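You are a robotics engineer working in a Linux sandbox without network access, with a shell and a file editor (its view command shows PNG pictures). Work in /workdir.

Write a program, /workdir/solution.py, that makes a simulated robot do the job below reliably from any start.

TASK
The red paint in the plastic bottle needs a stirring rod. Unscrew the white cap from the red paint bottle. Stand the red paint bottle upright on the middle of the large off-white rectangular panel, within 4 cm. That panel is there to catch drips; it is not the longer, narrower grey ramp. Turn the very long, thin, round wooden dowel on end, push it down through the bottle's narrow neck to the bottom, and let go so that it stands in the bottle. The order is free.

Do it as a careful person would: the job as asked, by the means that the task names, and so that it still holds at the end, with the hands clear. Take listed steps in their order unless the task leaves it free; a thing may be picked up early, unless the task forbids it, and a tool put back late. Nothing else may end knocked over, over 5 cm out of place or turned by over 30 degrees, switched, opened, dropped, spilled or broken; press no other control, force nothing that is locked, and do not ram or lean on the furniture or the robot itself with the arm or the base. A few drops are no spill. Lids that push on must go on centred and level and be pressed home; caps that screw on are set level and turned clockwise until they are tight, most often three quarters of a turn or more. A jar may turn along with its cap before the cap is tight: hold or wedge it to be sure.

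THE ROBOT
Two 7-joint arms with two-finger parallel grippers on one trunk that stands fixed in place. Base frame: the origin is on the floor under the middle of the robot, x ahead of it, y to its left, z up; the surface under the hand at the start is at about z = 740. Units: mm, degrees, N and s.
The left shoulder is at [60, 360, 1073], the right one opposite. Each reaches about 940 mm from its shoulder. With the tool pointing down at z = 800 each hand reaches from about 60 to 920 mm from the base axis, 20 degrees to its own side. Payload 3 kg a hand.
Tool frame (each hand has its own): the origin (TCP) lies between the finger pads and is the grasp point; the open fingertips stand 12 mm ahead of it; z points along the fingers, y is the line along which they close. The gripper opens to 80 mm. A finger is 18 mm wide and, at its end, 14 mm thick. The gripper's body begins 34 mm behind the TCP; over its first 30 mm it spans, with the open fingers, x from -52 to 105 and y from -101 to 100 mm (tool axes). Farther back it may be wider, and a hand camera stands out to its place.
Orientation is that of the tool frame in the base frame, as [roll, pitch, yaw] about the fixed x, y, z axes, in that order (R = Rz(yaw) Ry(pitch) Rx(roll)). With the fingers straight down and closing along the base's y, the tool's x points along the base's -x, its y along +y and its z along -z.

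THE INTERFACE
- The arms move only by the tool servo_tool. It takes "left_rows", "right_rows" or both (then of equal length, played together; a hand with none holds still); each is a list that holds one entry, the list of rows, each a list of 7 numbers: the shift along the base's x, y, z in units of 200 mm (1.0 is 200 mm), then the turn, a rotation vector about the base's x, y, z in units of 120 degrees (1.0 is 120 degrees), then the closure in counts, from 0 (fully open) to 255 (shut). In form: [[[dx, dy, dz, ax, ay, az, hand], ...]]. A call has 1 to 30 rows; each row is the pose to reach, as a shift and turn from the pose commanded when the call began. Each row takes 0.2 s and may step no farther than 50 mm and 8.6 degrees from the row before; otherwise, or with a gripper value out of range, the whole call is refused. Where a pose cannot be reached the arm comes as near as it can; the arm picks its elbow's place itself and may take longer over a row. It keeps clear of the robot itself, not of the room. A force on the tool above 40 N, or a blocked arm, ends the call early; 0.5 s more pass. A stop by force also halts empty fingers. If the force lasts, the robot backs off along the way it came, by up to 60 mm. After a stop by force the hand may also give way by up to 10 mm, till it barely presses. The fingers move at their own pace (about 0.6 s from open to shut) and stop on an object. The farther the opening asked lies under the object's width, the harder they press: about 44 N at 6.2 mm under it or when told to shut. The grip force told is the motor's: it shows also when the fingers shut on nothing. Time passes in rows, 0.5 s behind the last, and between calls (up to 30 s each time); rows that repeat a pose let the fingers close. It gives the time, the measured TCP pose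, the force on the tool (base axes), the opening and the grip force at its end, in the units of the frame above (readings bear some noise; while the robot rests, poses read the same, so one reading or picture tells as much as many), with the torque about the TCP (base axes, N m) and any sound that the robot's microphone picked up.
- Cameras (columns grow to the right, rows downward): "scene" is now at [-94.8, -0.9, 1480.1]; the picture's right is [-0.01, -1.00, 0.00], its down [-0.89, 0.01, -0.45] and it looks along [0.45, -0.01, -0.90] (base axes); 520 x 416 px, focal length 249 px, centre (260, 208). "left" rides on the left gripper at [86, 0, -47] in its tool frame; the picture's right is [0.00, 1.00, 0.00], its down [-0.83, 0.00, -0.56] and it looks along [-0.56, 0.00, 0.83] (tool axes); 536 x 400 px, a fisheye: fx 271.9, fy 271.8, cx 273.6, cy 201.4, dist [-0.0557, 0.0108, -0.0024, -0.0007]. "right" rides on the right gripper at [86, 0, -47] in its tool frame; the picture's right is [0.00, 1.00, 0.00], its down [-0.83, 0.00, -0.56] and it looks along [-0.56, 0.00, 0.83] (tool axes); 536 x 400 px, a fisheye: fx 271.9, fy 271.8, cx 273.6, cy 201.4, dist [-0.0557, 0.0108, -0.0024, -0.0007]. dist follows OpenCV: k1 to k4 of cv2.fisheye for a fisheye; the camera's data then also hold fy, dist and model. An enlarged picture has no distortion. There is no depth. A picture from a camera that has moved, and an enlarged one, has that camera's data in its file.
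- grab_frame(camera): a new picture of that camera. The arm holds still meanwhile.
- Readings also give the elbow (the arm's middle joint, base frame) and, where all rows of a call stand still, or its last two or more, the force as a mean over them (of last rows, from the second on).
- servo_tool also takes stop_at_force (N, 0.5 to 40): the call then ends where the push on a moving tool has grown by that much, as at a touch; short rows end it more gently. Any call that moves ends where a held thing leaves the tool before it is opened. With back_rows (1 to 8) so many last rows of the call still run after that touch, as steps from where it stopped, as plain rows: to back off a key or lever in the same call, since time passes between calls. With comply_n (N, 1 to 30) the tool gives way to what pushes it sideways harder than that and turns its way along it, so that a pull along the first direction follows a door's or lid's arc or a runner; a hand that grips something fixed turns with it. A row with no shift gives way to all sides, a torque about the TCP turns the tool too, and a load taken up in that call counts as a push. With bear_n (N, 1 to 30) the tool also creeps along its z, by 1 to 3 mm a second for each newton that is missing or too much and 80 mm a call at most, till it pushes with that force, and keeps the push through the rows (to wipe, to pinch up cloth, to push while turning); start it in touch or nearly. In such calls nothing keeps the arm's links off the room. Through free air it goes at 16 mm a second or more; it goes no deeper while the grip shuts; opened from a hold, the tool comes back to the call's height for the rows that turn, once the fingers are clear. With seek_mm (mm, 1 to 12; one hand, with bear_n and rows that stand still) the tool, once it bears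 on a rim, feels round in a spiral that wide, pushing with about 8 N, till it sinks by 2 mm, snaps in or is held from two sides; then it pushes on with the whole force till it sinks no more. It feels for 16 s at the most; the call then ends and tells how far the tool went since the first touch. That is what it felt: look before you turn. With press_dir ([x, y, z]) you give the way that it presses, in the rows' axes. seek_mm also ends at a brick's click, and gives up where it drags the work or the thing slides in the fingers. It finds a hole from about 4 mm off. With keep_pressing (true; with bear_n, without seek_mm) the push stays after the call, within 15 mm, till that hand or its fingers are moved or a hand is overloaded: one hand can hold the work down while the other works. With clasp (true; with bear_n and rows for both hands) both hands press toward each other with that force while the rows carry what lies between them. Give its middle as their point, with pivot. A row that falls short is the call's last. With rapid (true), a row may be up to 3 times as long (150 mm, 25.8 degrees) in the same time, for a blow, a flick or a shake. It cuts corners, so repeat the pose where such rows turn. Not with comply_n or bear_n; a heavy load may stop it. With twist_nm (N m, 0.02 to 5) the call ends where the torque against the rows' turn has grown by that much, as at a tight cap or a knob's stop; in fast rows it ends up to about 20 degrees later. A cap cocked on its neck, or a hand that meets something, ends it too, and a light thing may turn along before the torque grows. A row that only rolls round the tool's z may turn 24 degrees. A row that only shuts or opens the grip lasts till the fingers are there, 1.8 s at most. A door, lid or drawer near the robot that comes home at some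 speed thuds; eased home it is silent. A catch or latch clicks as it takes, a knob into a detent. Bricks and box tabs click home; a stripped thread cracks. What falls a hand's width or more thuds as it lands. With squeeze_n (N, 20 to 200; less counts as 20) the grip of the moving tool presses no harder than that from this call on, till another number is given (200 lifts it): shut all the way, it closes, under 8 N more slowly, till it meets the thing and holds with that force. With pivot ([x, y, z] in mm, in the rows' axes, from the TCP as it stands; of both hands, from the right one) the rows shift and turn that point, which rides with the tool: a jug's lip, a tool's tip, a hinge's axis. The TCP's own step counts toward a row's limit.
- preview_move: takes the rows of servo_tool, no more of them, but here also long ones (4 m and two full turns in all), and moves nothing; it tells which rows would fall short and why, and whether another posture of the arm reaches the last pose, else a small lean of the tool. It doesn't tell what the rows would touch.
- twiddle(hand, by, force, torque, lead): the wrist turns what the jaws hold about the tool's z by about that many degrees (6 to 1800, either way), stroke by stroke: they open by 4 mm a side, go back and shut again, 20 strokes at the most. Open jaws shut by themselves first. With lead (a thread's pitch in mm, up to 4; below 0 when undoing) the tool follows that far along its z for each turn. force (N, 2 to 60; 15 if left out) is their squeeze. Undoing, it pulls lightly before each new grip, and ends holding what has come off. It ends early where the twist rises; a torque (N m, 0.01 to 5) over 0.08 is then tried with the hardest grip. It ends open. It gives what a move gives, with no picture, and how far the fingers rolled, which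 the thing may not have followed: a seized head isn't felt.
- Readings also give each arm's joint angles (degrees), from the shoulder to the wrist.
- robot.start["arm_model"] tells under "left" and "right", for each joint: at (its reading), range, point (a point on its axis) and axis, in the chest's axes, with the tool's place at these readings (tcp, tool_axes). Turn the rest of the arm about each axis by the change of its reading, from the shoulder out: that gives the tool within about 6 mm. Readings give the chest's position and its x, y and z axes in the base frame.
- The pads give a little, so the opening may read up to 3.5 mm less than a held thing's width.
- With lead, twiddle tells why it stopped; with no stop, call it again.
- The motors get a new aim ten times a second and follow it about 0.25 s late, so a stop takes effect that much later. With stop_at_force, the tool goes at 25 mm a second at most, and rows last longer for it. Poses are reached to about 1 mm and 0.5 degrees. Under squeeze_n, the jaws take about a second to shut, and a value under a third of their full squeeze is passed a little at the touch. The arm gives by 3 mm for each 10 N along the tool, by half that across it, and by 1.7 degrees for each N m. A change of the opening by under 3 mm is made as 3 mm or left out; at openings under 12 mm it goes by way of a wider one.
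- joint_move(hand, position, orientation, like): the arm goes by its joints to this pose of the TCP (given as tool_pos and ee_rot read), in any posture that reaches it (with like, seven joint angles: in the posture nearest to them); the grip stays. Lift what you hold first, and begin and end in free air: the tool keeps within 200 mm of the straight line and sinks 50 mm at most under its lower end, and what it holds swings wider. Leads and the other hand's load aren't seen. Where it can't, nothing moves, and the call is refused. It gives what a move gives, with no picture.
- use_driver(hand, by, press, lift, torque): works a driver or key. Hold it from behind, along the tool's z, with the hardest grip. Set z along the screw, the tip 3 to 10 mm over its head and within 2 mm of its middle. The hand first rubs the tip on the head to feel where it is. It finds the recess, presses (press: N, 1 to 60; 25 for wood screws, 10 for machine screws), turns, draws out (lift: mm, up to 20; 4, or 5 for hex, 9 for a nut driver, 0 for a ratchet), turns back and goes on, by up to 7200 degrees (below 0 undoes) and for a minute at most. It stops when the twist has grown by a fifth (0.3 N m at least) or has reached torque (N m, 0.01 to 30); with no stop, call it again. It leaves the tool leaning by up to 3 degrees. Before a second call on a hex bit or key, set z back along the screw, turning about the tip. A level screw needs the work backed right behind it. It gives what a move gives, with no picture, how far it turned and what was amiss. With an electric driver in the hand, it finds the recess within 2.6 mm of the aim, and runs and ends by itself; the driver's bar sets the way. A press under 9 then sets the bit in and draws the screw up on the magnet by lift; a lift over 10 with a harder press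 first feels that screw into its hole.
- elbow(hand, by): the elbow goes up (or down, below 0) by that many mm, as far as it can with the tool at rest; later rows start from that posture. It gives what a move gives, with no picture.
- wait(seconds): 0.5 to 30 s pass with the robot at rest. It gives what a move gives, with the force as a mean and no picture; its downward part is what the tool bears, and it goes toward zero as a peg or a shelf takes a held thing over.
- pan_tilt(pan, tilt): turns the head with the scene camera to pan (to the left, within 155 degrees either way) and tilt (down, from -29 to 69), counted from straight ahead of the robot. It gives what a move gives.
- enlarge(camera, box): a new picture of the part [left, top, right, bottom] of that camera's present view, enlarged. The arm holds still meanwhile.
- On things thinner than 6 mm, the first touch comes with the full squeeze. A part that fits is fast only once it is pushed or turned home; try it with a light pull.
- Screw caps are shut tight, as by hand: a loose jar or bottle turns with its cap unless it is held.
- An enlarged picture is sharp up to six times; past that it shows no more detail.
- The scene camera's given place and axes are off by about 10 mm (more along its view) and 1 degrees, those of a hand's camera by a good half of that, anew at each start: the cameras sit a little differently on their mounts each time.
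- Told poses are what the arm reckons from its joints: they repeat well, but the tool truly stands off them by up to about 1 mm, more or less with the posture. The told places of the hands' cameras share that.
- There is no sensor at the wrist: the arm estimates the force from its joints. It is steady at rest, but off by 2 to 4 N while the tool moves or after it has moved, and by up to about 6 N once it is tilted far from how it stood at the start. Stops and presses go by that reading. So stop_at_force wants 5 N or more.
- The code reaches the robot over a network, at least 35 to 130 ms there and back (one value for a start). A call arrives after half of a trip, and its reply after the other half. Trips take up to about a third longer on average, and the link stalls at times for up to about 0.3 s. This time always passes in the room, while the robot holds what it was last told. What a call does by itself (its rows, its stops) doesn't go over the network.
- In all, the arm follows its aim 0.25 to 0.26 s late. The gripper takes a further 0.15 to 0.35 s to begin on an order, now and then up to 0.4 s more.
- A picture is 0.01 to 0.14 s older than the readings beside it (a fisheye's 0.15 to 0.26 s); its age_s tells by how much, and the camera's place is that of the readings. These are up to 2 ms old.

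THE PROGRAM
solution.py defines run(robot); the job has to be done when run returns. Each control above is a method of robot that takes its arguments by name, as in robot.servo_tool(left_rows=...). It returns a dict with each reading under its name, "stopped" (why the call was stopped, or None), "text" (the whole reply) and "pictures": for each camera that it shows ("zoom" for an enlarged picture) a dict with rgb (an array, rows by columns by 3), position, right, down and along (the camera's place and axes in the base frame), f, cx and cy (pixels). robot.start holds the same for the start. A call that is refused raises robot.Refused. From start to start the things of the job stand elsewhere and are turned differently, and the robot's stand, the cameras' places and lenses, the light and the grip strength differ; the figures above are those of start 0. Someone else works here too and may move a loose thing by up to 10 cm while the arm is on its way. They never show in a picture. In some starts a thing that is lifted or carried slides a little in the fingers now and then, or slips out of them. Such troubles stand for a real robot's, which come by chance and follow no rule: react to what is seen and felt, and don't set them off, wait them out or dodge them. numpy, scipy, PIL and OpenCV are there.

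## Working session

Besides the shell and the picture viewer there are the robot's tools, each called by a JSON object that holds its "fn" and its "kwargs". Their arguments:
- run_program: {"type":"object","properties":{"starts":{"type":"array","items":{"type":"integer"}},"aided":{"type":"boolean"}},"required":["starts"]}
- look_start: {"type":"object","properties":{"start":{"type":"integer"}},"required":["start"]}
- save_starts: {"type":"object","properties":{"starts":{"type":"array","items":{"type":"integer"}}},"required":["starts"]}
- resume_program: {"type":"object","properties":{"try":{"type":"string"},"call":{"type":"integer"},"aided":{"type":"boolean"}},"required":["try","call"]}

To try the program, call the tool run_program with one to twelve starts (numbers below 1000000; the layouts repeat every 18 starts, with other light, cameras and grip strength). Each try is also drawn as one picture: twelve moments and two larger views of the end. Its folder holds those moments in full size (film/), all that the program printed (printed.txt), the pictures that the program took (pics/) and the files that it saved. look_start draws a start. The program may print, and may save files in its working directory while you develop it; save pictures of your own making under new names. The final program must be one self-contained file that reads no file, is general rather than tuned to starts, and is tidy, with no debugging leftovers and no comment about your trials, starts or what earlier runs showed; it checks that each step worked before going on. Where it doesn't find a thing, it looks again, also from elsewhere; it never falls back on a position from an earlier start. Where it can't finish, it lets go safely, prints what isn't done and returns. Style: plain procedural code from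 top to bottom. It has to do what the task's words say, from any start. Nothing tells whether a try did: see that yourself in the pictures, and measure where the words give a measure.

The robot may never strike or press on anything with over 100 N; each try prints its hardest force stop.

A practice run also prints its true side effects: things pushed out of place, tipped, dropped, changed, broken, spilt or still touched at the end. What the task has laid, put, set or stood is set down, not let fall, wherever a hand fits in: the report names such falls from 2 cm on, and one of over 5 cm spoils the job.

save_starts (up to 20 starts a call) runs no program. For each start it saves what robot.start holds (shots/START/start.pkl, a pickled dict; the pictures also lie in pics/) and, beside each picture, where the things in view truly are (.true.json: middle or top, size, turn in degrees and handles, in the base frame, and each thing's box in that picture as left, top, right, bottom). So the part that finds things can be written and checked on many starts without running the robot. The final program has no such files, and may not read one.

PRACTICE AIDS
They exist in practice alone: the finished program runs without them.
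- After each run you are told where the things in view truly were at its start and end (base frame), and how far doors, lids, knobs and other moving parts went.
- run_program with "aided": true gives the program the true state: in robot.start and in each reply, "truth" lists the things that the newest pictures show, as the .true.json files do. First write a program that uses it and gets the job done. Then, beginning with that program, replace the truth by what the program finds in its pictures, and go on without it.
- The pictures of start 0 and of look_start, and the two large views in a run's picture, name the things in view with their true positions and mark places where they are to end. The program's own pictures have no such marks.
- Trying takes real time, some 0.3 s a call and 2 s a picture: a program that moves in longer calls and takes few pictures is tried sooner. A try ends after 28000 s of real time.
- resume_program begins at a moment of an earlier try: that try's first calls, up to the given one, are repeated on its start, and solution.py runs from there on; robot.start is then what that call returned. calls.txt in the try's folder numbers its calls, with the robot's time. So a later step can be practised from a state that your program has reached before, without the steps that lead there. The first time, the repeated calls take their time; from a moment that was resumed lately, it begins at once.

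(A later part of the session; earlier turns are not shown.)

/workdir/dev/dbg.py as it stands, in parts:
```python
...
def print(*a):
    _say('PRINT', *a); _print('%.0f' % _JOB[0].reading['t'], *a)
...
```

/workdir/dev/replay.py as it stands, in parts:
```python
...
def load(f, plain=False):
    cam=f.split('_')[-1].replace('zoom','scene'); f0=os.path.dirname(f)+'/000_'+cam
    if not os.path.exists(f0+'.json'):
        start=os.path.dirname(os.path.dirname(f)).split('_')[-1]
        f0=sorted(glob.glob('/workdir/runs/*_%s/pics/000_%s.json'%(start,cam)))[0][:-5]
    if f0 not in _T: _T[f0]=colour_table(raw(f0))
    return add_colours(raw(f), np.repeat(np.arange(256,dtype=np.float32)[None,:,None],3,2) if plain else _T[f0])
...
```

{"fn": "run_program", "kwargs": {"starts": [904,905,906,907,908,909,910,911,912,913,914,915]}}

```text
start 904: the program ran to its end; ended at 253 s after 160 calls; force stops 0; side effects: none; picture: runs/090_start904/film.png
truly, at the start (base frame, mm): red paint bottle middle [567.0, -95.0, 806.0], turned 23.0 degrees; spare floor panel middle [435.0, 119.0, 744.0], turned -74.0 degrees; wooden dowel middle [450.0, -272.0, 742.0], turned -30.0 degrees; far cab door middle [549.0, -595.0, 899.0], turned to 0.0 degrees (shut 0.0, open 80.0); lid middle [567.0, -95.0, 862.0], turned 23.0 degrees; near cab door middle [375.0, -595.0, 899.0], turned to 0.0 degrees (shut 0.0, open 80.0); spare wheel middle [670.0, -295.0, 751.0], turned -90.0 degrees; green battery middle [680.0, -400.0, 750.0], turned -86.0 degrees; model truck middle [462.0, -807.0, 885.0], turned -90.0 degrees
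truly, at the end (base frame, mm): red paint bottle middle [439.0, 115.0, 814.0], turned 26.0 degrees; spare floor panel middle [435.0, 119.0, 744.0], turned -74.0 degrees; wooden dowel middle [445.0, 116.0, 892.0], turned -175.0 degrees; lid middle [434.0, -177.0, 754.0], turned -93.0 degrees; model skip middle [680.0, -45.0, 763.0], turned 0.0 degrees; spare wheel middle [670.0, -295.0, 751.0], turned -90.0 degrees; model timber middle [735.0, -188.0, 747.0], turned -85.0 degrees; model timber middle [750.0, -210.0, 747.0], turned -86.0 degrees; model timber middle [760.0, -125.0, 747.0], turned -104.0 degrees
truly, parts that move: far cab door turns from 0 (shut) to 80 (open) degrees: 0 at the start, 0 to 0 on the way, 0 at the end; near cab door turns from 0 (shut) to 80 (open) degrees: 0 at the start, 0 to 0 on the way, 0 at the end; truck front wheels turns from 0 (shut) to 360 (open) degrees: -0 at the start, -0 to -0 on the way, -0 at the end
The open bottle stands on the panel with the dowel in it.

start 905: the program ran to its end; ended at 263 s after 165 calls; force stops 0; side effects: none; picture: runs/090_start905/film.png
truly, at the start (base frame, mm): red paint bottle middle [412.0, 50.0, 806.0], turned 3.0 degrees; spare floor panel middle [476.0, 311.0, 744.0], turned 21.0 degrees; wooden dowel middle [450.0, -222.0, 742.0], turned -30.0 degrees; lid middle [412.0, 50.0, 862.0], turned 3.0 degrees; paint brush middle [764.0, 291.0, 745.0], turned 5.0 degrees
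truly, at the end (base frame, mm): red paint bottle middle [460.0, 314.0, 814.0], turned 4.0 degrees; spare floor panel middle [476.0, 311.0, 744.0], turned 21.0 degrees; wooden dowel middle [454.0, 312.0, 892.0], turned 179.0 degrees; lid middle [455.0, -65.0, 754.0], turned -113.0 degrees; model skip middle [680.0, 5.0, 763.0], turned 0.0 degrees; spare wheel middle [670.0, -245.0, 751.0], turned -90.0 degrees; model timber middle [735.0, -138.0, 747.0], turned -85.0 degrees; model timber middle [760.0, -75.0, 747.0], turned -104.0 degrees; model timber middle [750.0, -160.0, 747.0], turned -86.0 degrees
truly, parts that move: near cab door turns from 0 (shut) to 80 (open) degrees: 0 at the start, 0 to 0 on the way, 0 at the end; far cab door turns from 0 (shut) to 80 (open) degrees: 0 at the start, 0 to 0 on the way, 0 at the end; truck front wheels turns from 0 (shut) to 360 (open) degrees: -0 at the start, -0 to -0 on the way, -0 at the end
Setback: the dowel is not where it was.
The open bottle stands on the panel with the dowel in it.

start 906: the program ran to its end; ended at 264 s after 169 calls; force stops 0; side effects: none; picture: runs/090_start906/film.png
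truly, at the start (base frame, mm): red paint bottle middle [568.0, 34.0, 806.0], turned -50.0 degrees; spare floor panel middle [455.0, 440.0, 744.0], turned 146.0 degrees; wooden dowel middle [450.0, -272.0, 742.0], turned -30.0 degrees; lid middle [568.0, 34.0, 862.0], turned -50.0 degrees; spare wheel middle [670.0, -295.0, 751.0], turned -90.0 degrees; model skip middle [680.0, -45.0, 763.0], turned 0.0 degrees
truly, at the end (base frame, mm): red paint bottle middle [452.0, 449.0, 814.0], turned -47.0 degrees; spare floor panel middle [455.0, 440.0, 744.0], turned 146.0 degrees; wooden dowel middle [454.0, 443.0, 892.0], turned 175.0 degrees; lid middle [460.0, -69.0, 754.0], turned -164.0 degrees; model skip middle [680.0, -45.0, 763.0], turned 0.0 degrees; model timber middle [735.0, -188.0, 747.0], turned -85.0 degrees; model timber middle [760.0, -125.0, 747.0], turned -104.0 degrees
truly, parts that move: near cab door turns from 0 (shut) to 80 (open) degrees: 0 at the start, 0 to 0 on the way, 0 at the end; far cab door turns from 0 (shut) to 80 (open) degrees: 0 at the start, 0 to 0 on the way, 0 at the end; truck front wheels turns from 0 (shut) to 360 (open) degrees: -0 at the start, -0 to -0 on the way, -0 at the end; drill switch turns from 0 (shut) to 24 (open) degrees: -0 at the start, -0 to -0 on the way, -0 at the end
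The open bottle stands on the panel with the dowel in it.

start 907: the program ran to its end; ended at 257 s after 161 calls; force stops 0; side effects: none; picture: runs/090_start907/film.png
truly, at the start (base frame, mm): red paint bottle middle [454.0, 20.0, 806.0], turned -114.0 degrees; spare floor panel middle [496.0, 521.0, 744.0], turned -42.0 degrees; wooden dowel middle [500.0, -172.0, 742.0], turned -30.0 degrees; lid middle [454.0, 20.0, 862.0], turned -114.0 degrees; spare wheel middle [720.0, -195.0, 751.0], turned -90.0 degrees; model skip middle [730.0, 55.0, 763.0], turned 0.0 degrees
truly, at the end (base frame, mm): red paint bottle middle [504.0, 521.0, 814.0], turned -110.0 degrees; spare floor panel middle [496.0, 521.0, 744.0], turned -42.0 degrees; wooden dowel middle [504.0, 515.0, 892.0], turned -177.0 degrees; lid middle [481.0, -65.0, 754.0], turned 130.0 degrees; model skip middle [730.0, 55.0, 763.0], turned 0.0 degrees; spare wheel middle [720.0, -195.0, 751.0], turned -90.0 degrees; model timber middle [785.0, -88.0, 747.0], turned -85.0 degrees
truly, parts that move: near cab door turns from 0 (shut) to 80 (open) degrees: 0 at the start, 0 to 0 on the way, 0 at the end; far cab door turns from 0 (shut) to 80 (open) degrees: 0 at the start, 0 to 0 on the way, 0 at the end; truck front wheels turns from 0 (shut) to 360 (open) degrees: -0 at the start, -0 to -0 on the way, -0 at the end
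The open bottle stands on the panel with the dowel in it.

start 908: the program ran to its end; ended at 256 s after 158 calls; force stops 0; side effects: none; picture: runs/090_start908/film.png
truly, at the start (base frame, mm): red paint bottle middle [564.0, -103.0, 806.0], turned 85.0 degrees; spare floor panel middle [414.0, 382.0, 744.0], turned -178.0 degrees; wooden dowel middle [450.0, -272.0, 742.0], turned -30.0 degrees; lid middle [564.0, -103.0, 862.0], turned 85.0 degrees; paint brush middle [764.0, 241.0, 745.0], turned 5.0 degrees; far cab door middle [549.0, -595.0, 899.0], turned to 0.0 degrees (shut 0.0, open 80.0); paint stirrer middle [791.0, 284.0, 744.0], turned -10.0 degrees; yellow duster middle [773.0, 106.0, 740.0], its own corners [[673.0, 210.0, 741.0], [667.0, 12.0, 741.0], [866.0, 6.0, 742.0], [872.0, 203.0, 741.0]], 100% lying open; spare wheel middle [670.0, -295.0, 751.0], turned -90.0 degrees
truly, at the end (base frame, mm): red paint bottle middle [407.0, 384.0, 814.0], turned 84.0 degrees; spare floor panel middle [414.0, 382.0, 744.0], turned -178.0 degrees; wooden dowel middle [406.0, 378.0, 892.0], turned 177.0 degrees; lid middle [462.0, -71.0, 754.0], turned -31.0 degrees; model skip middle [680.0, -45.0, 763.0], turned 0.0 degrees; model timber middle [735.0, -188.0, 747.0], turned -85.0 degrees; model timber middle [760.0, -125.0, 747.0], turned -104.0 degrees
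truly, parts that move: far cab door turns from 0 (shut) to 80 (open) degrees: 0 at the start, 0 to 0 on the way, 0 at the end; near cab door turns from 0 (shut) to 80 (open) degrees: 0 at the start, 0 to 0 on the way, 0 at the end; truck front wheels turns from 0 (shut) to 360 (open) degrees: -0 at the start, -0 to -0 on the way, -0 at the end
The open bottle stands on the panel with the dowel in it.

start 909: the program ran to its end; ended at 283 s after 181 calls; force stops 0; side effects: none; picture: runs/090_start909/film.png
truly, at the start (base frame, mm): red paint bottle middle [415.0, 277.0, 806.0], turned -8.0 degrees; spare floor panel middle [456.0, 525.0, 744.0], turned 139.0 degrees; wooden dowel middle [450.0, -222.0, 742.0], turned -30.0 degrees; lid middle [415.0, 277.0, 862.0], turned -8.0 degrees; model skip middle [680.0, 5.0, 763.0], turned 0.0 degrees
truly, at the end (base frame, mm): red paint bottle middle [450.0, 514.0, 814.0], turned -7.0 degrees; spare floor panel middle [456.0, 525.0, 744.0], turned 139.0 degrees; wooden dowel middle [444.0, 513.0, 892.0], turned -177.0 degrees; lid middle [460.0, -68.0, 754.0], turned -123.0 degrees; model skip middle [680.0, 5.0, 763.0], turned 0.0 degrees; spare wheel middle [670.0, -245.0, 751.0], turned -90.0 degrees; model timber middle [735.0, -138.0, 747.0], turned -85.0 degrees; model timber middle [760.0, -75.0, 747.0], turned -104.0 degrees; model timber middle [750.0, -160.0, 747.0], turned -86.0 degrees
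truly, parts that move: near cab door turns from 0 (shut) to 80 (open) degrees: 0 at the start, 0 to 0 on the way, 0 at the end; far cab door turns from 0 (shut) to 80 (open) degrees: 0 at the start, 0 to 0 on the way, 0 at the end; truck front wheels turns from 0 (shut) to 360 (open) degrees: -0 at the start, -0 to -0 on the way, -0 at the end
The open bottle stands on the panel with the dowel in it.

start 910: the program ran to its end; ended at 265 s after 166 calls; force stops 0; side effects: none; picture: runs/090_start910/film.png
truly, at the start (base frame, mm): red paint bottle middle [534.0, 103.0, 806.0], turned 145.0 degrees; spare floor panel middle [465.0, 285.0, 744.0], turned -127.0 degrees; wooden dowel middle [450.0, -222.0, 742.0], turned -30.0 degrees; lid middle [534.0, 103.0, 862.0], turned 145.0 degrees; spare wheel middle [670.0, -245.0, 751.0], turned -90.0 degrees; model timber middle [735.0, -138.0, 747.0], turned -85.0 degrees; model timber middle [750.0, -160.0, 747.0], turned -86.0 degrees; green battery middle [680.0, -350.0, 750.0], turned -86.0 degrees; far cab door middle [549.0, -545.0, 899.0], turned to 0.0 degrees (shut 0.0, open 80.0); model pallet middle [775.0, -255.0, 745.0], turned -99.0 degrees; model skip middle [680.0, 5.0, 763.0], turned 0.0 degrees; model timber middle [760.0, -75.0, 747.0], turned -104.0 degrees
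truly, at the end (base frame, mm): red paint bottle middle [456.0, 282.0, 814.0], turned 140.0 degrees; spare floor panel middle [465.0, 285.0, 744.0], turned -127.0 degrees; wooden dowel middle [462.0, 281.0, 892.0], turned 177.0 degrees; lid middle [459.0, -70.0, 754.0], turned 30.0 degrees; model skip middle [680.0, 5.0, 763.0], turned 0.0 degrees; spare wheel middle [670.0, -245.0, 751.0], turned -90.0 degrees; model timber middle [735.0, -138.0, 747.0], turned -85.0 degrees; model timber middle [760.0, -75.0, 747.0], turned -104.0 degrees; model timber middle [750.0, -160.0, 747.0], turned -86.0 degrees
truly, parts that move: far cab door turns from 0 (shut) to 80 (open) degrees: 0 at the start, 0 to 0 on the way, 0 at the end; near cab door turns from 0 (shut) to 80 (open) degrees: 0 at the start, 0 to 0 on the way, 0 at the end; truck front wheels turns from 0 (shut) to 360 (open) degrees: -0 at the start, -0 to -0 on the way, -0 at the end
The open bottle stands on the panel with the dowel in it.

start 911: the program ran to its end; ended at 266 s after 162 calls; force stops 0; side effects: none; picture: runs/090_start911/film.png
truly, at the start (base frame, mm): red paint bottle middle [578.0, 136.0, 806.0], turned 126.0 degrees; spare floor panel middle [509.0, 434.0, 744.0], turned 58.0 degrees; wooden dowel middle [500.0, -222.0, 742.0], turned -30.0 degrees; lid middle [578.0, 136.0, 862.0], turned 126.0 degrees; paint brush middle [814.0, 291.0, 745.0], turned 5.0 degrees; paint stirrer middle [841.0, 334.0, 744.0], turned -10.0 degrees
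truly, at the end (base frame, mm): red paint bottle middle [516.0, 438.0, 814.0], turned 126.0 degrees; spare floor panel middle [509.0, 434.0, 744.0], turned 58.0 degrees; wooden dowel middle [516.0, 444.0, 892.0], turned -178.0 degrees; lid middle [473.0, -68.0, 754.0], turned 11.0 degrees; model skip middle [730.0, 5.0, 763.0], turned 0.0 degrees
truly, parts that move: near cab door turns from 0 (shut) to 80 (open) degrees: 0 at the start, 0 to 0 on the way, 0 at the end; far cab door turns from 0 (shut) to 80 (open) degrees: 0 at the start, 0 to 0 on the way, 0 at the end; truck front wheels turns from 0 (shut) to 360 (open) degrees: -0 at the start, -0 to -0 on the way, -0 at the end; drill switch turns from 0 (shut) to 24 (open) degrees: -0 at the start, -0 to -0 on the way, -0 at the end
The open bottle stands on the panel with the dowel in it.

start 912: the program ran to its end; ended at 254 s after 156 calls; force stops 0; side effects: none; picture: runs/090_start912/film.png
truly, at the start (base frame, mm): red paint bottle middle [547.0, 92.0, 806.0], turned -95.0 degrees; spare floor panel middle [531.0, 474.0, 744.0], turned -3.0 degrees; wooden dowel middle [500.0, -272.0, 742.0], turned -30.0 degrees; lid middle [547.0, 92.0, 862.0], turned -95.0 degrees
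truly, at the end (base frame, mm): red paint bottle middle [532.0, 477.0, 814.0], turned -98.0 degrees; spare floor panel middle [531.0, 474.0, 744.0], turned -3.0 degrees; wooden dowel middle [531.0, 483.0, 892.0], turned -175.0 degrees; lid middle [467.0, -62.0, 754.0], turned 147.0 degrees; model skip middle [730.0, -45.0, 763.0], turned 0.0 degrees
truly, parts that move: near cab door turns from 0 (shut) to 80 (open) degrees: 0 at the start, 0 to 0 on the way, 0 at the end; far cab door turns from 0 (shut) to 80 (open) degrees: 0 at the start, 0 to 0 on the way, 0 at the end; truck front wheels turns from 0 (shut) to 360 (open) degrees: -0 at the start, -0 to -0 on the way, -0 at the end; drill switch turns from 0 (shut) to 24 (open) degrees: -0 at the start, -0 to -0 on the way, -0 at the end
The open bottle stands on the panel with the dowel in it.

start 913: the program ran to its end; ended at 283 s after 177 calls; force stops 0; side effects: none; picture: runs/090_start913/film.png
truly, at the start (base frame, mm): red paint bottle middle [512.0, 330.0, 806.0], turned -118.0 degrees; spare floor panel middle [479.0, 492.0, 744.0], turned -139.0 degrees; wooden dowel middle [500.0, -172.0, 742.0], turned -30.0 degrees; lid middle [512.0, 330.0, 862.0], turned -118.0 degrees
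truly, at the end (base frame, mm): red paint bottle middle [483.0, 477.0, 814.0], turned -117.0 degrees; spare floor panel middle [479.0, 492.0, 744.0], turned -139.0 degrees; wooden dowel middle [481.0, 483.0, 892.0], turned -178.0 degrees; lid middle [478.0, -70.0, 754.0], turned 127.0 degrees; model skip middle [730.0, 55.0, 763.0], turned 0.0 degrees; spare wheel middle [720.0, -195.0, 751.0], turned -90.0 degrees; model timber middle [785.0, -88.0, 747.0], turned -85.0 degrees
truly, parts that move: near cab door turns from 0 (shut) to 80 (open) degrees: 0 at the start, 0 to 0 on the way, 0 at the end; far cab door turns from 0 (shut) to 80 (open) degrees: 0 at the start, 0 to 0 on the way, 0 at the end; truck front wheels turns from 0 (shut) to 360 (open) degrees: -0 at the start, -0 to -0 on the way, -0 at the end
The open bottle stands on the panel with the dowel in it.

start 914: the program ran to its end; ended at 262 s after 167 calls; force stops 0; side effects: none; picture: runs/090_start914/film.png
truly, at the start (base frame, mm): red paint bottle middle [540.0, 173.0, 806.0], turned 45.0 degrees; spare floor panel middle [508.0, 571.0, 744.0], turned 123.0 degrees; wooden dowel middle [450.0, -172.0, 742.0], turned -30.0 degrees; lid middle [540.0, 173.0, 862.0], turned 45.0 degrees; model skip middle [680.0, 55.0, 763.0], turned 0.0 degrees
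truly, at the end (base frame, mm): red paint bottle middle [512.0, 566.0, 814.0], turned 45.0 degrees; spare floor panel middle [508.0, 571.0, 744.0], turned 123.0 degrees; wooden dowel middle [518.0, 567.0, 892.0], turned -178.0 degrees; lid middle [433.0, -64.0, 754.0], turned -71.0 degrees; model skip middle [680.0, 55.0, 763.0], turned 0.0 degrees; spare wheel middle [670.0, -195.0, 751.0], turned -90.0 degrees; model timber middle [735.0, -88.0, 747.0], turned -85.0 degrees; model timber middle [750.0, -110.0, 747.0], turned -86.0 degrees; model timber middle [760.0, -25.0, 747.0], turned -104.0 degrees
truly, parts that move: near cab door turns from 0 (shut) to 80 (open) degrees: 0 at the start, 0 to 0 on the way, 0 at the end; far cab door turns from 0 (shut) to 80 (open) degrees: 0 at the start, 0 to 0 on the way, 0 at the end; truck front wheels turns from 0 (shut) to 360 (open) degrees: -0 at the start, -0 to -0 on the way, -0 at the end; drill switch turns from 0 (shut) to 24 (open) degrees: -0 at the start, -0 to -0 on the way, -0 at the end
The open bottle stands on the panel with the dowel in it.

start 915: the program ran to its end; ended at 267 s after 165 calls; force stops 0; side effects: none; picture: runs/090_start915/film.png
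truly, at the start (base frame, mm): red paint bottle middle [630.0, -131.0, 806.0], turned 89.0 degrees; spare floor panel middle [464.0, 434.0, 744.0], turned -109.0 degrees; wooden dowel middle [500.0, -272.0, 742.0], turned -30.0 degrees; lid middle [630.0, -131.0, 862.0], turned 89.0 degrees; far cab door middle [599.0, -595.0, 899.0], turned to 0.0 degrees (shut 0.0, open 80.0); near cab door middle [425.0, -595.0, 899.0], turned to 0.0 degrees (shut 0.0, open 80.0); spare wheel middle [720.0, -295.0, 751.0], turned -90.0 degrees; green battery middle [730.0, -400.0, 750.0], turned -86.0 degrees; model truck middle [512.0, -807.0, 885.0], turned -90.0 degrees; model timber middle [785.0, -188.0, 747.0], turned -85.0 degrees; truck front wheels middle [512.0, -615.0, 783.0], turned to -0.0 degrees (shut 0.0, open 360.0); model timber middle [800.0, -210.0, 747.0], turned -86.0 degrees; model pallet middle [825.0, -305.0, 745.0], turned -99.0 degrees
truly, at the end (base frame, mm): red paint bottle middle [461.0, 437.0, 814.0], turned 89.0 degrees; spare floor panel middle [464.0, 434.0, 744.0], turned -109.0 degrees; wooden dowel middle [467.0, 437.0, 892.0], turned -178.0 degrees; lid middle [470.0, -70.0, 754.0], turned -26.0 degrees; model skip middle [730.0, -45.0, 763.0], turned 0.0 degrees
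truly, parts that move: far cab door turns from 0 (shut) to 80 (open) degrees: 0 at the start, 0 to 0 on the way, 0 at the end; near cab door turns from 0 (shut) to 80 (open) degrees: 0 at the start, 0 to 0 on the way, 0 at the end; truck front wheels turns from 0 (shut) to 360 (open) degrees: -0 at the start, -0 to -0 on the way, -0 at the end
The open bottle stands on the panel with the dowel in it.
```

View /workdir/runs/090_start905/film.png

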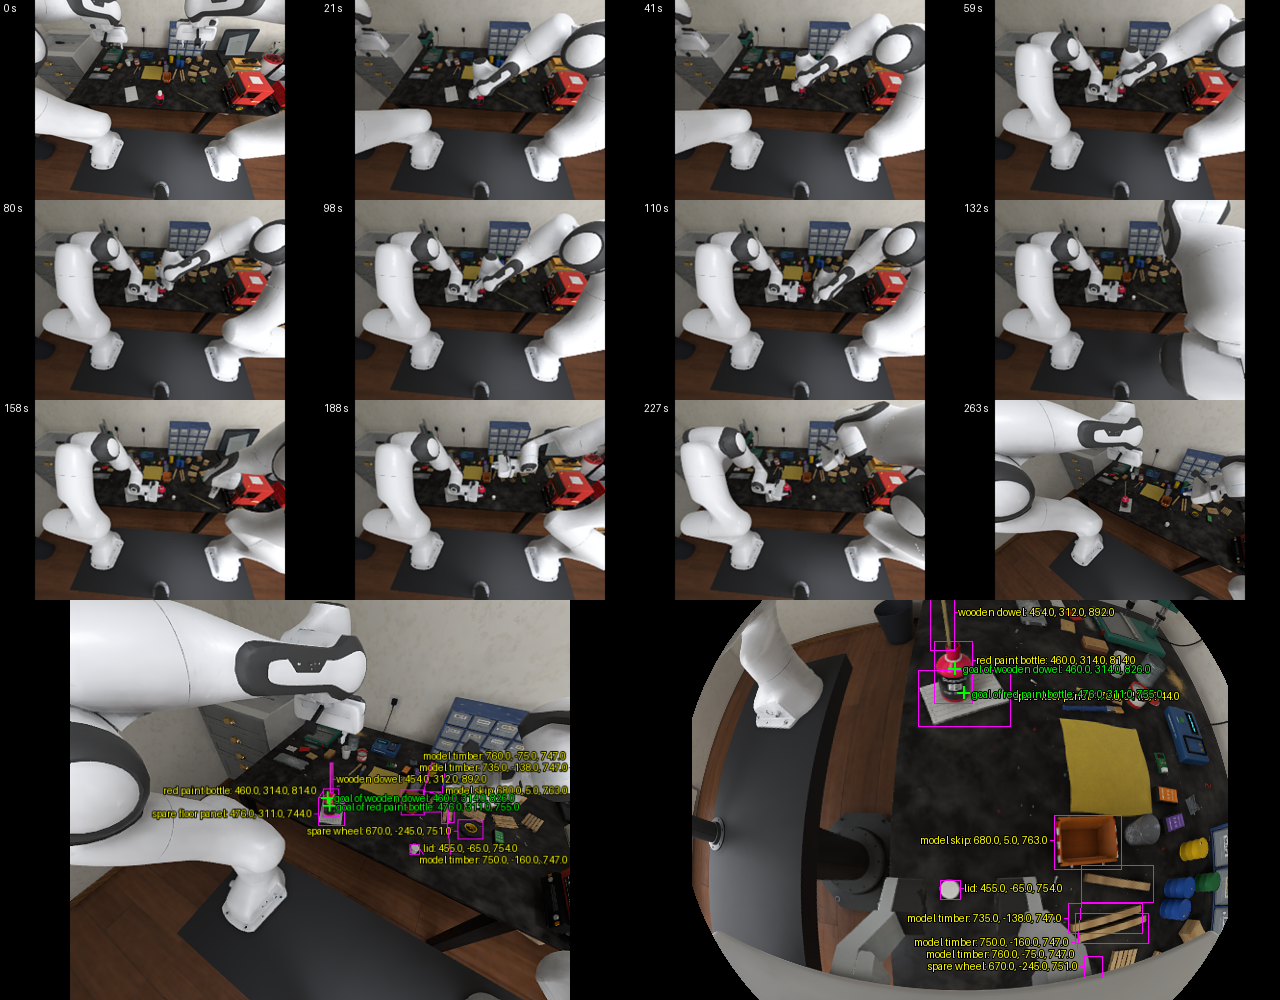

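{"fn": "run_program", "kwargs": {"starts": [916,917,918,919,920,921,922,923,924,925,926,927]}}

```text
start 916: the program ran to its end; ended at 246 s after 153 calls; force stops 0; side effects: none; picture: runs/091_start916/film.png
truly, at the start (base frame, mm): red paint bottle middle [441.0, 38.0, 806.0], turned 60.0 degrees; spare floor panel middle [475.0, 386.0, 744.0], turned -82.0 degrees; wooden dowel middle [450.0, -222.0, 742.0], turned -30.0 degrees; lid middle [441.0, 38.0, 862.0], turned 60.0 degrees; spare wheel middle [670.0, -245.0, 751.0], turned -90.0 degrees; model timber middle [735.0, -138.0, 747.0], turned -85.0 degrees; model timber middle [750.0, -160.0, 747.0], turned -86.0 degrees; green battery middle [680.0, -350.0, 750.0], turned -86.0 degrees; model pallet middle [775.0, -255.0, 745.0], turned -99.0 degrees; far cab door middle [549.0, -545.0, 899.0], turned to 0.0 degrees (shut 0.0, open 80.0); model timber middle [760.0, -75.0, 747.0], turned -104.0 degrees; model skip middle [680.0, 5.0, 763.0], turned 0.0 degrees; blue model drum middle [895.0, -150.0, 771.0], turned -90.0 degrees; model pallet middle [795.0, -375.0, 745.0], turned -69.0 degrees
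truly, at the end (base frame, mm): red paint bottle middle [477.0, 390.0, 814.0], turned 59.0 degrees; spare floor panel middle [475.0, 386.0, 744.0], turned -82.0 degrees; wooden dowel middle [471.0, 389.0, 892.0], turned -179.0 degrees; lid middle [457.0, -69.0, 754.0], turned -58.0 degrees; model skip middle [680.0, 5.0, 763.0], turned 0.0 degrees; spare wheel middle [670.0, -245.0, 751.0], turned -90.0 degrees; model timber middle [735.0, -138.0, 747.0], turned -85.0 degrees; model timber middle [760.0, -75.0, 747.0], turned -104.0 degrees
truly, parts that move: far cab door turns from 0 (shut) to 80 (open) degrees: 0 at the start, 0 to 0 on the way, 0 at the end; near cab door turns from 0 (shut) to 80 (open) degrees: 0 at the start, 0 to 0 on the way, 0 at the end; truck front wheels turns from 0 (shut) to 360 (open) degrees: -0 at the start, -0 to -0 on the way, -0 at the end
The open bottle stands on the panel with the dowel in it.

start 917: the program ran to its end; ended at 269 s after 164 calls; force stops 0; side effects: none; picture: runs/091_start917/film.png
truly, at the start (base frame, mm): red paint bottle middle [582.0, 156.0, 806.0], turned -97.0 degrees; spare floor panel middle [410.0, 251.0, 744.0], turned -82.0 degrees; wooden dowel middle [450.0, -172.0, 742.0], turned -30.0 degrees; lid middle [582.0, 156.0, 862.0], turned -97.0 degrees; spare wheel middle [670.0, -195.0, 751.0], turned -90.0 degrees; model skip middle [680.0, 55.0, 763.0], turned 0.0 degrees; model timber middle [735.0, -88.0, 747.0], turned -85.0 degrees; paint brush middle [764.0, 341.0, 745.0], turned 5.0 degrees; model timber middle [750.0, -110.0, 747.0], turned -86.0 degrees; model timber middle [760.0, -25.0, 747.0], turned -104.0 degrees; green battery middle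 [680.0, -300.0, 750.0], turned -86.0 degrees; paint stirrer middle [791.0, 384.0, 744.0], turned -10.0 degrees; yellow duster middle [773.0, 206.0, 740.0], its own corners [[673.0, 310.0, 741.0], [667.0, 112.0, 741.0], [866.0, 106.0, 742.0], [872.0, 303.0, 741.0]], 100% lying open; far cab door middle [549.0, -495.0, 899.0], turned to 0.0 degrees (shut 0.0, open 80.0); model pallet middle [775.0, -205.0, 745.0], turned -99.0 degrees
truly, at the end (base frame, mm): red paint bottle middle [407.0, 249.0, 814.0], turned -93.0 degrees; spare floor panel middle [410.0, 251.0, 744.0], turned -82.0 degrees; wooden dowel middle [413.0, 250.0, 892.0], turned -177.0 degrees; lid middle [437.0, -66.0, 754.0], turned 146.0 degrees; model skip middle [680.0, 55.0, 763.0], turned 0.0 degrees; spare wheel middle [670.0, -195.0, 751.0], turned -90.0 degrees; model timber middle [735.0, -88.0, 747.0], turned -85.0 degrees; model timber middle [750.0, -110.0, 747.0], turned -86.0 degrees; model timber middle [760.0, -25.0, 747.0], turned -104.0 degrees
truly, parts that move: far cab door turns from 0 (shut) to 80 (open) degrees: 0 at the start, 0 to 0 on the way, 0 at the end; near cab door turns from 0 (shut) to 80 (open) degrees: 0 at the start, 0 to 0 on the way, 0 at the end; truck front wheels turns from 0 (shut) to 360 (open) degrees: -0 at the start, -0 to -0 on the way, -0 at the end
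The open bottle stands on the panel with the dowel in it.

start 918: the program ran to its end; ended at 249 s after 154 calls; force stops 0; side effects: none; picture: runs/091_start918/film.png
truly, at the start (base frame, mm): red paint bottle middle [396.0, 56.0, 806.0], turned -92.0 degrees; spare floor panel middle [472.0, 371.0, 744.0], turned -19.0 degrees; wooden dowel middle [450.0, -222.0, 742.0], turned -30.0 degrees; lid middle [396.0, 56.0, 862.0], turned -92.0 degrees; spare wheel middle [670.0, -245.0, 751.0], turned -90.0 degrees
truly, at the end (base frame, mm): red paint bottle middle [481.0, 378.0, 814.0], turned -91.0 degrees; spare floor panel middle [472.0, 371.0, 744.0], turned -19.0 degrees; wooden dowel middle [487.0, 380.0, 892.0], turned -172.0 degrees; lid middle [459.0, -71.0, 754.0], turned 152.0 degrees; model skip middle [680.0, 5.0, 763.0], turned 0.0 degrees; spare wheel middle [670.0, -245.0, 751.0], turned -90.0 degrees; model timber middle [735.0, -138.0, 747.0], turned -85.0 degrees; model timber middle [760.0, -75.0, 747.0], turned -104.0 degrees; model timber middle [750.0, -160.0, 747.0], turned -86.0 degrees
truly, parts that move: near cab door turns from 0 (shut) to 80 (open) degrees: 0 at the start, 0 to 0 on the way, 0 at the end; far cab door turns from 0 (shut) to 80 (open) degrees: 0 at the start, 0 to 0 on the way, 0 at the end; truck front wheels turns from 0 (shut) to 360 (open) degrees: -0 at the start, -0 to -0 on the way, -0 at the end
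The open bottle stands on the panel with the dowel in it.

start 919: the program ran to its end; ended at 310 s after 194 calls; force stops 0; side effects: none; picture: runs/091_start919/film.png
truly, at the start (base frame, mm): red paint bottle middle [334.0, -14.0, 806.0], turned 152.0 degrees; spare floor panel middle [465.0, 433.0, 744.0], turned -65.0 degrees; wooden dowel middle [400.0, -222.0, 742.0], turned -30.0 degrees; paint brush middle [714.0, 291.0, 745.0], turned 5.0 degrees; paint stirrer middle [741.0, 334.0, 744.0], turned -10.0 degrees; lid middle [334.0, -14.0, 862.0], turned 152.0 degrees; spare wheel middle [620.0, -245.0, 751.0], turned -90.0 degrees; model timber middle [685.0, -138.0, 747.0], turned -85.0 degrees; mixing cup middle [820.0, 430.0, 770.0], turned -90.0 degrees; model timber middle [700.0, -160.0, 747.0], turned -86.0 degrees; model skip middle [630.0, 5.0, 763.0], turned 0.0 degrees
truly, at the end (base frame, mm): red paint bottle middle [472.0, 432.0, 814.0], turned 152.0 degrees; spare floor panel middle [465.0, 433.0, 744.0], turned -65.0 degrees; wooden dowel middle [478.0, 432.0, 892.0], turned -179.0 degrees; lid middle [414.0, -67.0, 754.0], turned 37.0 degrees; model skip middle [630.0, 5.0, 763.0], turned 0.0 degrees; model timber middle [685.0, -138.0, 747.0], turned -85.0 degrees; spare wheel middle [620.0, -245.0, 751.0], turned -90.0 degrees; model timber middle [710.0, -75.0, 747.0], turned -104.0 degrees; model timber middle [700.0, -160.0, 747.0], turned -86.0 degrees; cup of nuts middle [755.0, 15.0, 770.0], turned -90.0 degrees
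truly, parts that move: near cab door turns from 0 (shut) to 80 (open) degrees: 0 at the start, 0 to 0 on the way, 0 at the end; far cab door turns from 0 (shut) to 80 (open) degrees: 0 at the start, 0 to 0 on the way, 0 at the end; truck front wheels turns from 0 (shut) to 360 (open) degrees: -0 at the start, -0 to -0 on the way, -0 at the end; drill switch turns from 0 (shut) to 24 (open) degrees: -0 at the start, -0 to -0 on the way, -0 at the end
Setback: the dowel is not where it was.
Setback: the right hand lost what it held.
The open bottle stands on the panel with the dowel in it.

start 920: the program ran to its end; ended at 228 s after 137 calls; force stops 0; side effects: none; picture: runs/091_start920/film.png
truly, at the start (base frame, mm): red paint bottle middle [481.0, 37.0, 806.0], turned -3.0 degrees; spare floor panel middle [492.0, 364.0, 744.0], turned -66.0 degrees; wooden dowel middle [450.0, -222.0, 742.0], turned -30.0 degrees; lid middle [481.0, 37.0, 862.0], turned -3.0 degrees; spare wheel middle [670.0, -245.0, 751.0], turned -90.0 degrees; far cab door middle [549.0, -545.0, 899.0], turned to 0.0 degrees (shut 0.0, open 80.0); green battery middle [680.0, -350.0, 750.0], turned -86.0 degrees; model pallet middle [775.0, -255.0, 745.0], turned -99.0 degrees; model timber middle [750.0, -160.0, 747.0], turned -86.0 degrees; model timber middle [735.0, -138.0, 747.0], turned -85.0 degrees; model pallet middle [795.0, -375.0, 745.0], turned -69.0 degrees; model timber middle [760.0, -75.0, 747.0], turned -104.0 degrees
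truly, at the end (base frame, mm): red paint bottle middle [499.0, 359.0, 814.0], turned 1.0 degrees; spare floor panel middle [492.0, 364.0, 744.0], turned -66.0 degrees; wooden dowel middle [505.0, 362.0, 892.0], turned -178.0 degrees; lid middle [462.0, -73.0, 754.0], turned -118.0 degrees; model skip middle [680.0, 5.0, 763.0], turned 0.0 degrees; spare wheel middle [670.0, -245.0, 751.0], turned -90.0 degrees; model timber middle [735.0, -138.0, 747.0], turned -85.0 degrees; model timber middle [760.0, -75.0, 747.0], turned -104.0 degrees; model timber middle [750.0, -160.0, 747.0], turned -86.0 degrees
truly, parts that move: far cab door turns from 0 (shut) to 80 (open) degrees: 0 at the start, 0 to 0 on the way, 0 at the end; near cab door turns from 0 (shut) to 80 (open) degrees: 0 at the start, 0 to 0 on the way, 0 at the end; truck front wheels turns from 0 (shut) to 360 (open) degrees: -0 at the start, -0 to -0 on the way, -0 at the end
The open bottle stands on the panel with the dowel in it.

start 921: the program ran to its end; ended at 270 s after 176 calls; force stops 0; side effects: none; picture: runs/091_start921/film.png
truly, at the start (base frame, mm): red paint bottle middle [401.0, 151.0, 806.0], turned 122.0 degrees; spare floor panel middle [465.0, 431.0, 744.0], turned -24.0 degrees; wooden dowel middle [450.0, -172.0, 742.0], turned -30.0 degrees; lid middle [401.0, 151.0, 862.0], turned 121.0 degrees; model skip middle [680.0, 55.0, 763.0], turned 0.0 degrees
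truly, at the end (base frame, mm): red paint bottle middle [467.0, 429.0, 814.0], turned 127.0 degrees; spare floor panel middle [465.0, 431.0, 744.0], turned -24.0 degrees; wooden dowel middle [461.0, 428.0, 892.0], turned -176.0 degrees; lid middle [439.0, -66.0, 754.0], turned 7.0 degrees; model skip middle [680.0, 55.0, 763.0], turned 0.0 degrees; spare wheel middle [670.0, -195.0, 751.0], turned -90.0 degrees; model timber middle [735.0, -88.0, 747.0], turned -85.0 degrees; model timber middle [750.0, -110.0, 747.0], turned -86.0 degrees; model timber middle [760.0, -25.0, 747.0], turned -104.0 degrees
truly, parts that move: near cab door turns from 0 (shut) to 80 (open) degrees: 0 at the start, 0 to 0 on the way, 0 at the end; far cab door turns from 0 (shut) to 80 (open) degrees: 0 at the start, 0 to 0 on the way, 0 at the end; truck front wheels turns from 0 (shut) to 360 (open) degrees: -0 at the start, -0 to -0 on the way, -0 at the end
The open bottle stands on the panel with the dowel in it.

start 922: the program ran to its end; ended at 238 s after 151 calls; force stops 0; side effects: none; picture: runs/091_start922/film.png
truly, at the start (base frame, mm): red paint bottle middle [567.0, -95.0, 806.0], turned 23.0 degrees; spare floor panel middle [435.0, 119.0, 744.0], turned -74.0 degrees; wooden dowel middle [450.0, -272.0, 742.0], turned -30.0 degrees; lid middle [567.0, -95.0, 862.0], turned 23.0 degrees; near cab door middle [375.0, -595.0, 899.0], turned to 0.0 degrees (shut 0.0, open 80.0); far cab door middle [549.0, -595.0, 899.0], turned to 0.0 degrees (shut 0.0, open 80.0); spare wheel middle [670.0, -295.0, 751.0], turned -90.0 degrees
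truly, at the end (base frame, mm): red paint bottle middle [435.0, 101.0, 814.0], turned 23.0 degrees; spare floor panel middle [435.0, 119.0, 744.0], turned -74.0 degrees; wooden dowel middle [434.0, 107.0, 892.0], turned -177.0 degrees; lid middle [404.0, -191.0, 754.0], turned -93.0 degrees; spare wheel middle [670.0, -295.0, 751.0], turned -90.0 degrees; model skip middle [680.0, -45.0, 763.0], turned 0.0 degrees; model timber middle [735.0, -188.0, 747.0], turned -85.0 degrees; model timber middle [750.0, -210.0, 747.0], turned -86.0 degrees; model timber middle [760.0, -125.0, 747.0], turned -104.0 degrees; green battery middle [680.0, -400.0, 750.0], turned -86.0 degrees
truly, parts that move: near cab door turns from 0 (shut) to 80 (open) degrees: 0 at the start, 0 to 0 on the way, 0 at the end; far cab door turns from 0 (shut) to 80 (open) degrees: 0 at the start, 0 to 0 on the way, 0 at the end; truck front wheels turns from 0 (shut) to 360 (open) degrees: -0 at the start, -0 to -0 on the way, -0 at the end
The open bottle stands on the panel with the dowel in it.

start 923: the program ran to its end; ended at 244 s after 153 calls; force stops 0; side effects: none; picture: runs/091_start923/film.png
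truly, at the start (base frame, mm): red paint bottle middle [412.0, 50.0, 806.0], turned 3.0 degrees; spare floor panel middle [476.0, 311.0, 744.0], turned 21.0 degrees; wooden dowel middle [450.0, -222.0, 742.0], turned -30.0 degrees; lid middle [412.0, 50.0, 862.0], turned 3.0 degrees
truly, at the end (base frame, mm): red paint bottle middle [473.0, 305.0, 814.0], turned 3.0 degrees; spare floor panel middle [476.0, 311.0, 744.0], turned 21.0 degrees; wooden dowel middle [473.0, 311.0, 892.0], turned -178.0 degrees; lid middle [460.0, -70.0, 754.0], turned -113.0 degrees; model skip middle [680.0, 5.0, 763.0], turned 0.0 degrees; spare wheel middle [670.0, -245.0, 751.0], turned -90.0 degrees; model timber middle [735.0, -138.0, 747.0], turned -85.0 degrees; model timber middle [760.0, -75.0, 747.0], turned -104.0 degrees; model timber middle [750.0, -160.0, 747.0], turned -86.0 degrees
truly, parts that move: near cab door turns from 0 (shut) to 80 (open) degrees: 0 at the start, 0 to 0 on the way, 0 at the end; far cab door turns from 0 (shut) to 80 (open) degrees: 0 at the start, 0 to 0 on the way, 0 at the end; truck front wheels turns from 0 (shut) to 360 (open) degrees: -0 at the start, -0 to -0 on the way, -0 at the end
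The open bottle stands on the panel with the dowel in it.

start 924: the program ran to its end; ended at 281 s after 171 calls; force stops 0; side effects: none; picture: runs/091_start924/film.png
truly, at the start (base frame, mm): red paint bottle middle [568.0, 34.0, 806.0], turned -50.0 degrees; spare floor panel middle [455.0, 440.0, 744.0], turned 146.0 degrees; wooden dowel middle [450.0, -272.0, 742.0], turned -30.0 degrees; lid middle [568.0, 34.0, 862.0], turned -50.0 degrees; model skip middle [680.0, -45.0, 763.0], turned 0.0 degrees
truly, at the end (base frame, mm): red paint bottle middle [455.0, 441.0, 814.0], turned -47.0 degrees; spare floor panel middle [455.0, 440.0, 744.0], turned 146.0 degrees; wooden dowel middle [456.0, 448.0, 892.0], turned 180.0 degrees; lid middle [458.0, -70.0, 754.0], turned -164.0 degrees; model skip middle [680.0, -45.0, 763.0], turned 0.0 degrees; model timber middle [735.0, -188.0, 747.0], turned -85.0 degrees
truly, parts that move: near cab door turns from 0 (shut) to 80 (open) degrees: 0 at the start, 0 to 0 on the way, 0 at the end; far cab door turns from 0 (shut) to 80 (open) degrees: 0 at the start, 0 to 0 on the way, 0 at the end; truck front wheels turns from 0 (shut) to 360 (open) degrees: -0 at the start, -0 to -0 on the way, -0 at the end
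Setback: the dowel is not where it was.
The open bottle stands on the panel with the dowel in it.

start 925: the program ran to its end; ended at 254 s after 163 calls; force stops 0; side effects: none; picture: runs/091_start925/film.png
truly, at the start (base frame, mm): red paint bottle middle [454.0, 20.0, 806.0], turned -114.0 degrees; spare floor panel middle [496.0, 521.0, 744.0], turned -42.0 degrees; wooden dowel middle [500.0, -172.0, 742.0], turned -30.0 degrees; lid middle [454.0, 20.0, 862.0], turned -114.0 degrees; spare wheel middle [720.0, -195.0, 751.0], turned -90.0 degrees; far cab door middle [599.0, -495.0, 899.0], turned to 0.0 degrees (shut 0.0, open 80.0); near cab door middle [425.0, -495.0, 899.0], turned to 0.0 degrees (shut 0.0, open 80.0)
truly, at the end (base frame, mm): red paint bottle middle [492.0, 520.0, 814.0], turned -114.0 degrees; spare floor panel middle [496.0, 521.0, 744.0], turned -42.0 degrees; wooden dowel middle [493.0, 514.0, 892.0], turned -176.0 degrees; lid middle [475.0, -71.0, 754.0], turned 130.0 degrees; model skip middle [730.0, 55.0, 763.0], turned 0.0 degrees; spare wheel middle [720.0, -195.0, 751.0], turned -90.0 degrees; model timber middle [785.0, -88.0, 747.0], turned -85.0 degrees
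truly, parts that move: far cab door turns from 0 (shut) to 80 (open) degrees: 0 at the start, 0 to 0 on the way, 0 at the end; near cab door turns from 0 (shut) to 80 (open) degrees: 0 at the start, 0 to 0 on the way, 0 at the end; truck front wheels turns from 0 (shut) to 360 (open) degrees: -0 at the start, -0 to -0 on the way, -0 at the end
The open bottle stands on the panel with the dowel in it.

start 926: the program ran to its end; ended at 264 s after 161 calls; force stops 0; side effects: none; picture: runs/091_start926/film.png
truly, at the start (base frame, mm): red paint bottle middle [564.0, -103.0, 806.0], turned 85.0 degrees; spare floor panel middle [414.0, 382.0, 744.0], turned -178.0 degrees; wooden dowel middle [450.0, -272.0, 742.0], turned -30.0 degrees; lid middle [564.0, -103.0, 862.0], turned 85.0 degrees; far cab door middle [549.0, -595.0, 899.0], turned to 0.0 degrees (shut 0.0, open 80.0); spare wheel middle [670.0, -295.0, 751.0], turned -90.0 degrees; near cab door middle [375.0, -595.0, 899.0], turned to 0.0 degrees (shut 0.0, open 80.0); paint brush middle [764.0, 241.0, 745.0], turned 5.0 degrees; yellow duster middle [773.0, 106.0, 740.0], its own corners [[673.0, 210.0, 741.0], [667.0, 12.0, 741.0], [866.0, 6.0, 742.0], [872.0, 203.0, 741.0]], 100% lying open
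truly, at the end (base frame, mm): red paint bottle middle [417.0, 384.0, 814.0], turned 81.0 degrees; spare floor panel middle [414.0, 382.0, 744.0], turned -178.0 degrees; wooden dowel middle [417.0, 377.0, 892.0], turned 178.0 degrees; lid middle [461.0, -68.0, 754.0], turned -34.0 degrees; model skip middle [680.0, -45.0, 763.0], turned 0.0 degrees; model timber middle [735.0, -188.0, 747.0], turned -85.0 degrees; model timber middle [760.0, -125.0, 747.0], turned -104.0 degrees
truly, parts that move: far cab door turns from 0 (shut) to 80 (open) degrees: 0 at the start, 0 to 0 on the way, 0 at the end; near cab door turns from 0 (shut) to 80 (open) degrees: 0 at the start, 0 to 0 on the way, 0 at the end; truck front wheels turns from 0 (shut) to 360 (open) degrees: -0 at the start, -0 to -0 on the way, -0 at the end
The open bottle stands on the panel with the dowel in it.

start 927: the program ran to its end; ended at 304 s after 184 calls; force stops 0; side effects: none; picture: runs/091_start927/film.png
truly, at the start (base frame, mm): red paint bottle middle [415.0, 277.0, 806.0], turned -8.0 degrees; spare floor panel middle [456.0, 525.0, 744.0], turned 139.0 degrees; wooden dowel middle [450.0, -222.0, 742.0], turned -30.0 degrees; lid middle [415.0, 277.0, 862.0], turned -8.0 degrees
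truly, at the end (base frame, mm): red paint bottle middle [456.0, 530.0, 814.0], turned -9.0 degrees; spare floor panel middle [456.0, 525.0, 744.0], turned 139.0 degrees; wooden dowel middle [449.0, 529.0, 892.0], turned -176.0 degrees; lid middle [460.0, -67.0, 754.0], turned -124.0 degrees; model skip middle [680.0, 5.0, 763.0], turned 0.0 degrees; spare wheel middle [670.0, -245.0, 751.0], turned -90.0 degrees; model timber middle [735.0, -138.0, 747.0], turned -85.0 degrees; model timber middle [760.0, -75.0, 747.0], turned -104.0 degrees; model timber middle [750.0, -160.0, 747.0], turned -86.0 degrees
truly, parts that move: near cab door turns from 0 (shut) to 80 (open) degrees: 0 at the start, 0 to 0 on the way, 0 at the end; far cab door turns from 0 (shut) to 80 (open) degrees: 0 at the start, 0 to 0 on the way, 0 at the end; truck front wheels turns from 0 (shut) to 360 (open) degrees: -0 at the start, -0 to -0 on the way, -0 at the end; drill switch turns from 0 (shut) to 24 (open) degrees: -0 at the start, -0 to -0 on the way, -0 at the end
Setback: the dowel is not where it was.
The open bottle stands on the panel with the dowel in it.
```

```bash
cd /workdir; python - <<'EOF'
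import json,glob,os
for f in sorted(glob.glob('runs/091_start919/pics/*.json')):
    n=int(os.path.basename(f)[:3])
    if 90<n<175:
        d=json.load(open(f)); print(os.path.basename(f),d['position'],[round(v,2) for v in d['along']])
EOF
sed -n 108,150p runs/091_start919/calls.txt | tr '\n' ';'; ls runs/091_start919 runs/091_start919/film
```

```text
097_right.json [413.1, -160.3, 804.5] [-0.0, 0.72, -0.69]
099_left.json [469.4, 86.3, 882.7] [-0.0, -0.83, -0.56]
104_right.json [266.4, -221.4, 1212.1] [0.57, 0.0, -0.82]
109_right.json [329.2, -336.4, 927.1] [0.29, 0.49, -0.82]
112_right.json [329.3, -338.6, 812.4] [0.29, 0.49, -0.82]
120_right.json [271.7, -219.4, 1212.1] [0.57, 0.0, -0.82]
125_right.json [361.9, -385.1, 927.4] [0.28, 0.49, -0.82]
127_right.json [362.9, -386.3, 812.7] [0.28, 0.49, -0.82]
132_right.json [362.6, -386.6, 800.2] [0.29, 0.49, -0.82]
144_right.json [292.4, -288.2, 1212.6] [0.56, -0.0, -0.83]
148_right.json [331.6, -357.2, 927.7] [0.41, 0.39, -0.83]
151_right.json [332.9, -357.0, 813.8] [0.41, 0.38, -0.83]
156_right.json [332.8, -357.3, 800.5] [0.41, 0.38, -0.83]
164_left.json [469.4, 86.3, 882.8] [-0.0, -0.83, -0.56]
166_left.json [469.3, 86.3, 882.8] [-0.0, -0.83, -0.56]
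169_left.json [469.4, 86.2, 882.8] [-0.0, -0.83, -0.56]
108 172.3 s grab_frame;109 173.7 s servo_tool;110 175.5 s servo_tool;111 178.1 s servo_tool;112 179.9 s servo_tool;113 181.1 s servo_tool;114 182.3 s servo_tool;115 183.7 s servo_tool;116 185.3 s servo_tool;117 187.5 s servo_tool;118 187.6 s grab_frame;119 189.1 s servo_tool;120 191.7 s servo_tool;121 193.3 s servo_tool;122 193.4 s grab_frame;123 196.4 s servo_tool;124 196.5 s grab_frame;125 197.6 s servo_tool;126 198.4 s servo_tool;127 200.2 s servo_tool;128 201.6 s servo_tool;129 201.7 s grab_frame;130 203.2 s servo_tool;131 205.0 s servo_tool;132 207.5 s servo_tool;133 213.9 s servo_tool;134 217.7 s servo_tool;135 217.8 s grab_frame;136 219.7 s servo_tool;137 219.8 s grab_frame;138 221.6 s servo_tool;139 223.7 s servo_tool;140 223.8 s grab_frame;141 225.8 s servo_tool;142 226.8 s servo_tool;143 229.3 s servo_tool;144 233.7 s servo_tool;145 233.8 s grab_frame;146 237.8 s servo_tool;147 241.9 s servo_tool;148 243.7 s servo_tool;149 246.2 s servo_tool;150 247.8 s servo_tool;runs/091_start919:
calls.txt
film
film.png
pics
printed.txt
solution.py

runs/091_start919/film:
00_0s.png
01_21s.png
02_45s.png
03_64s.png
04_85s.png
05_103s.png
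06_130s.png
07_155s.png
08_184s.png
09_218s.png
10_271s.png
11_310s.png
```

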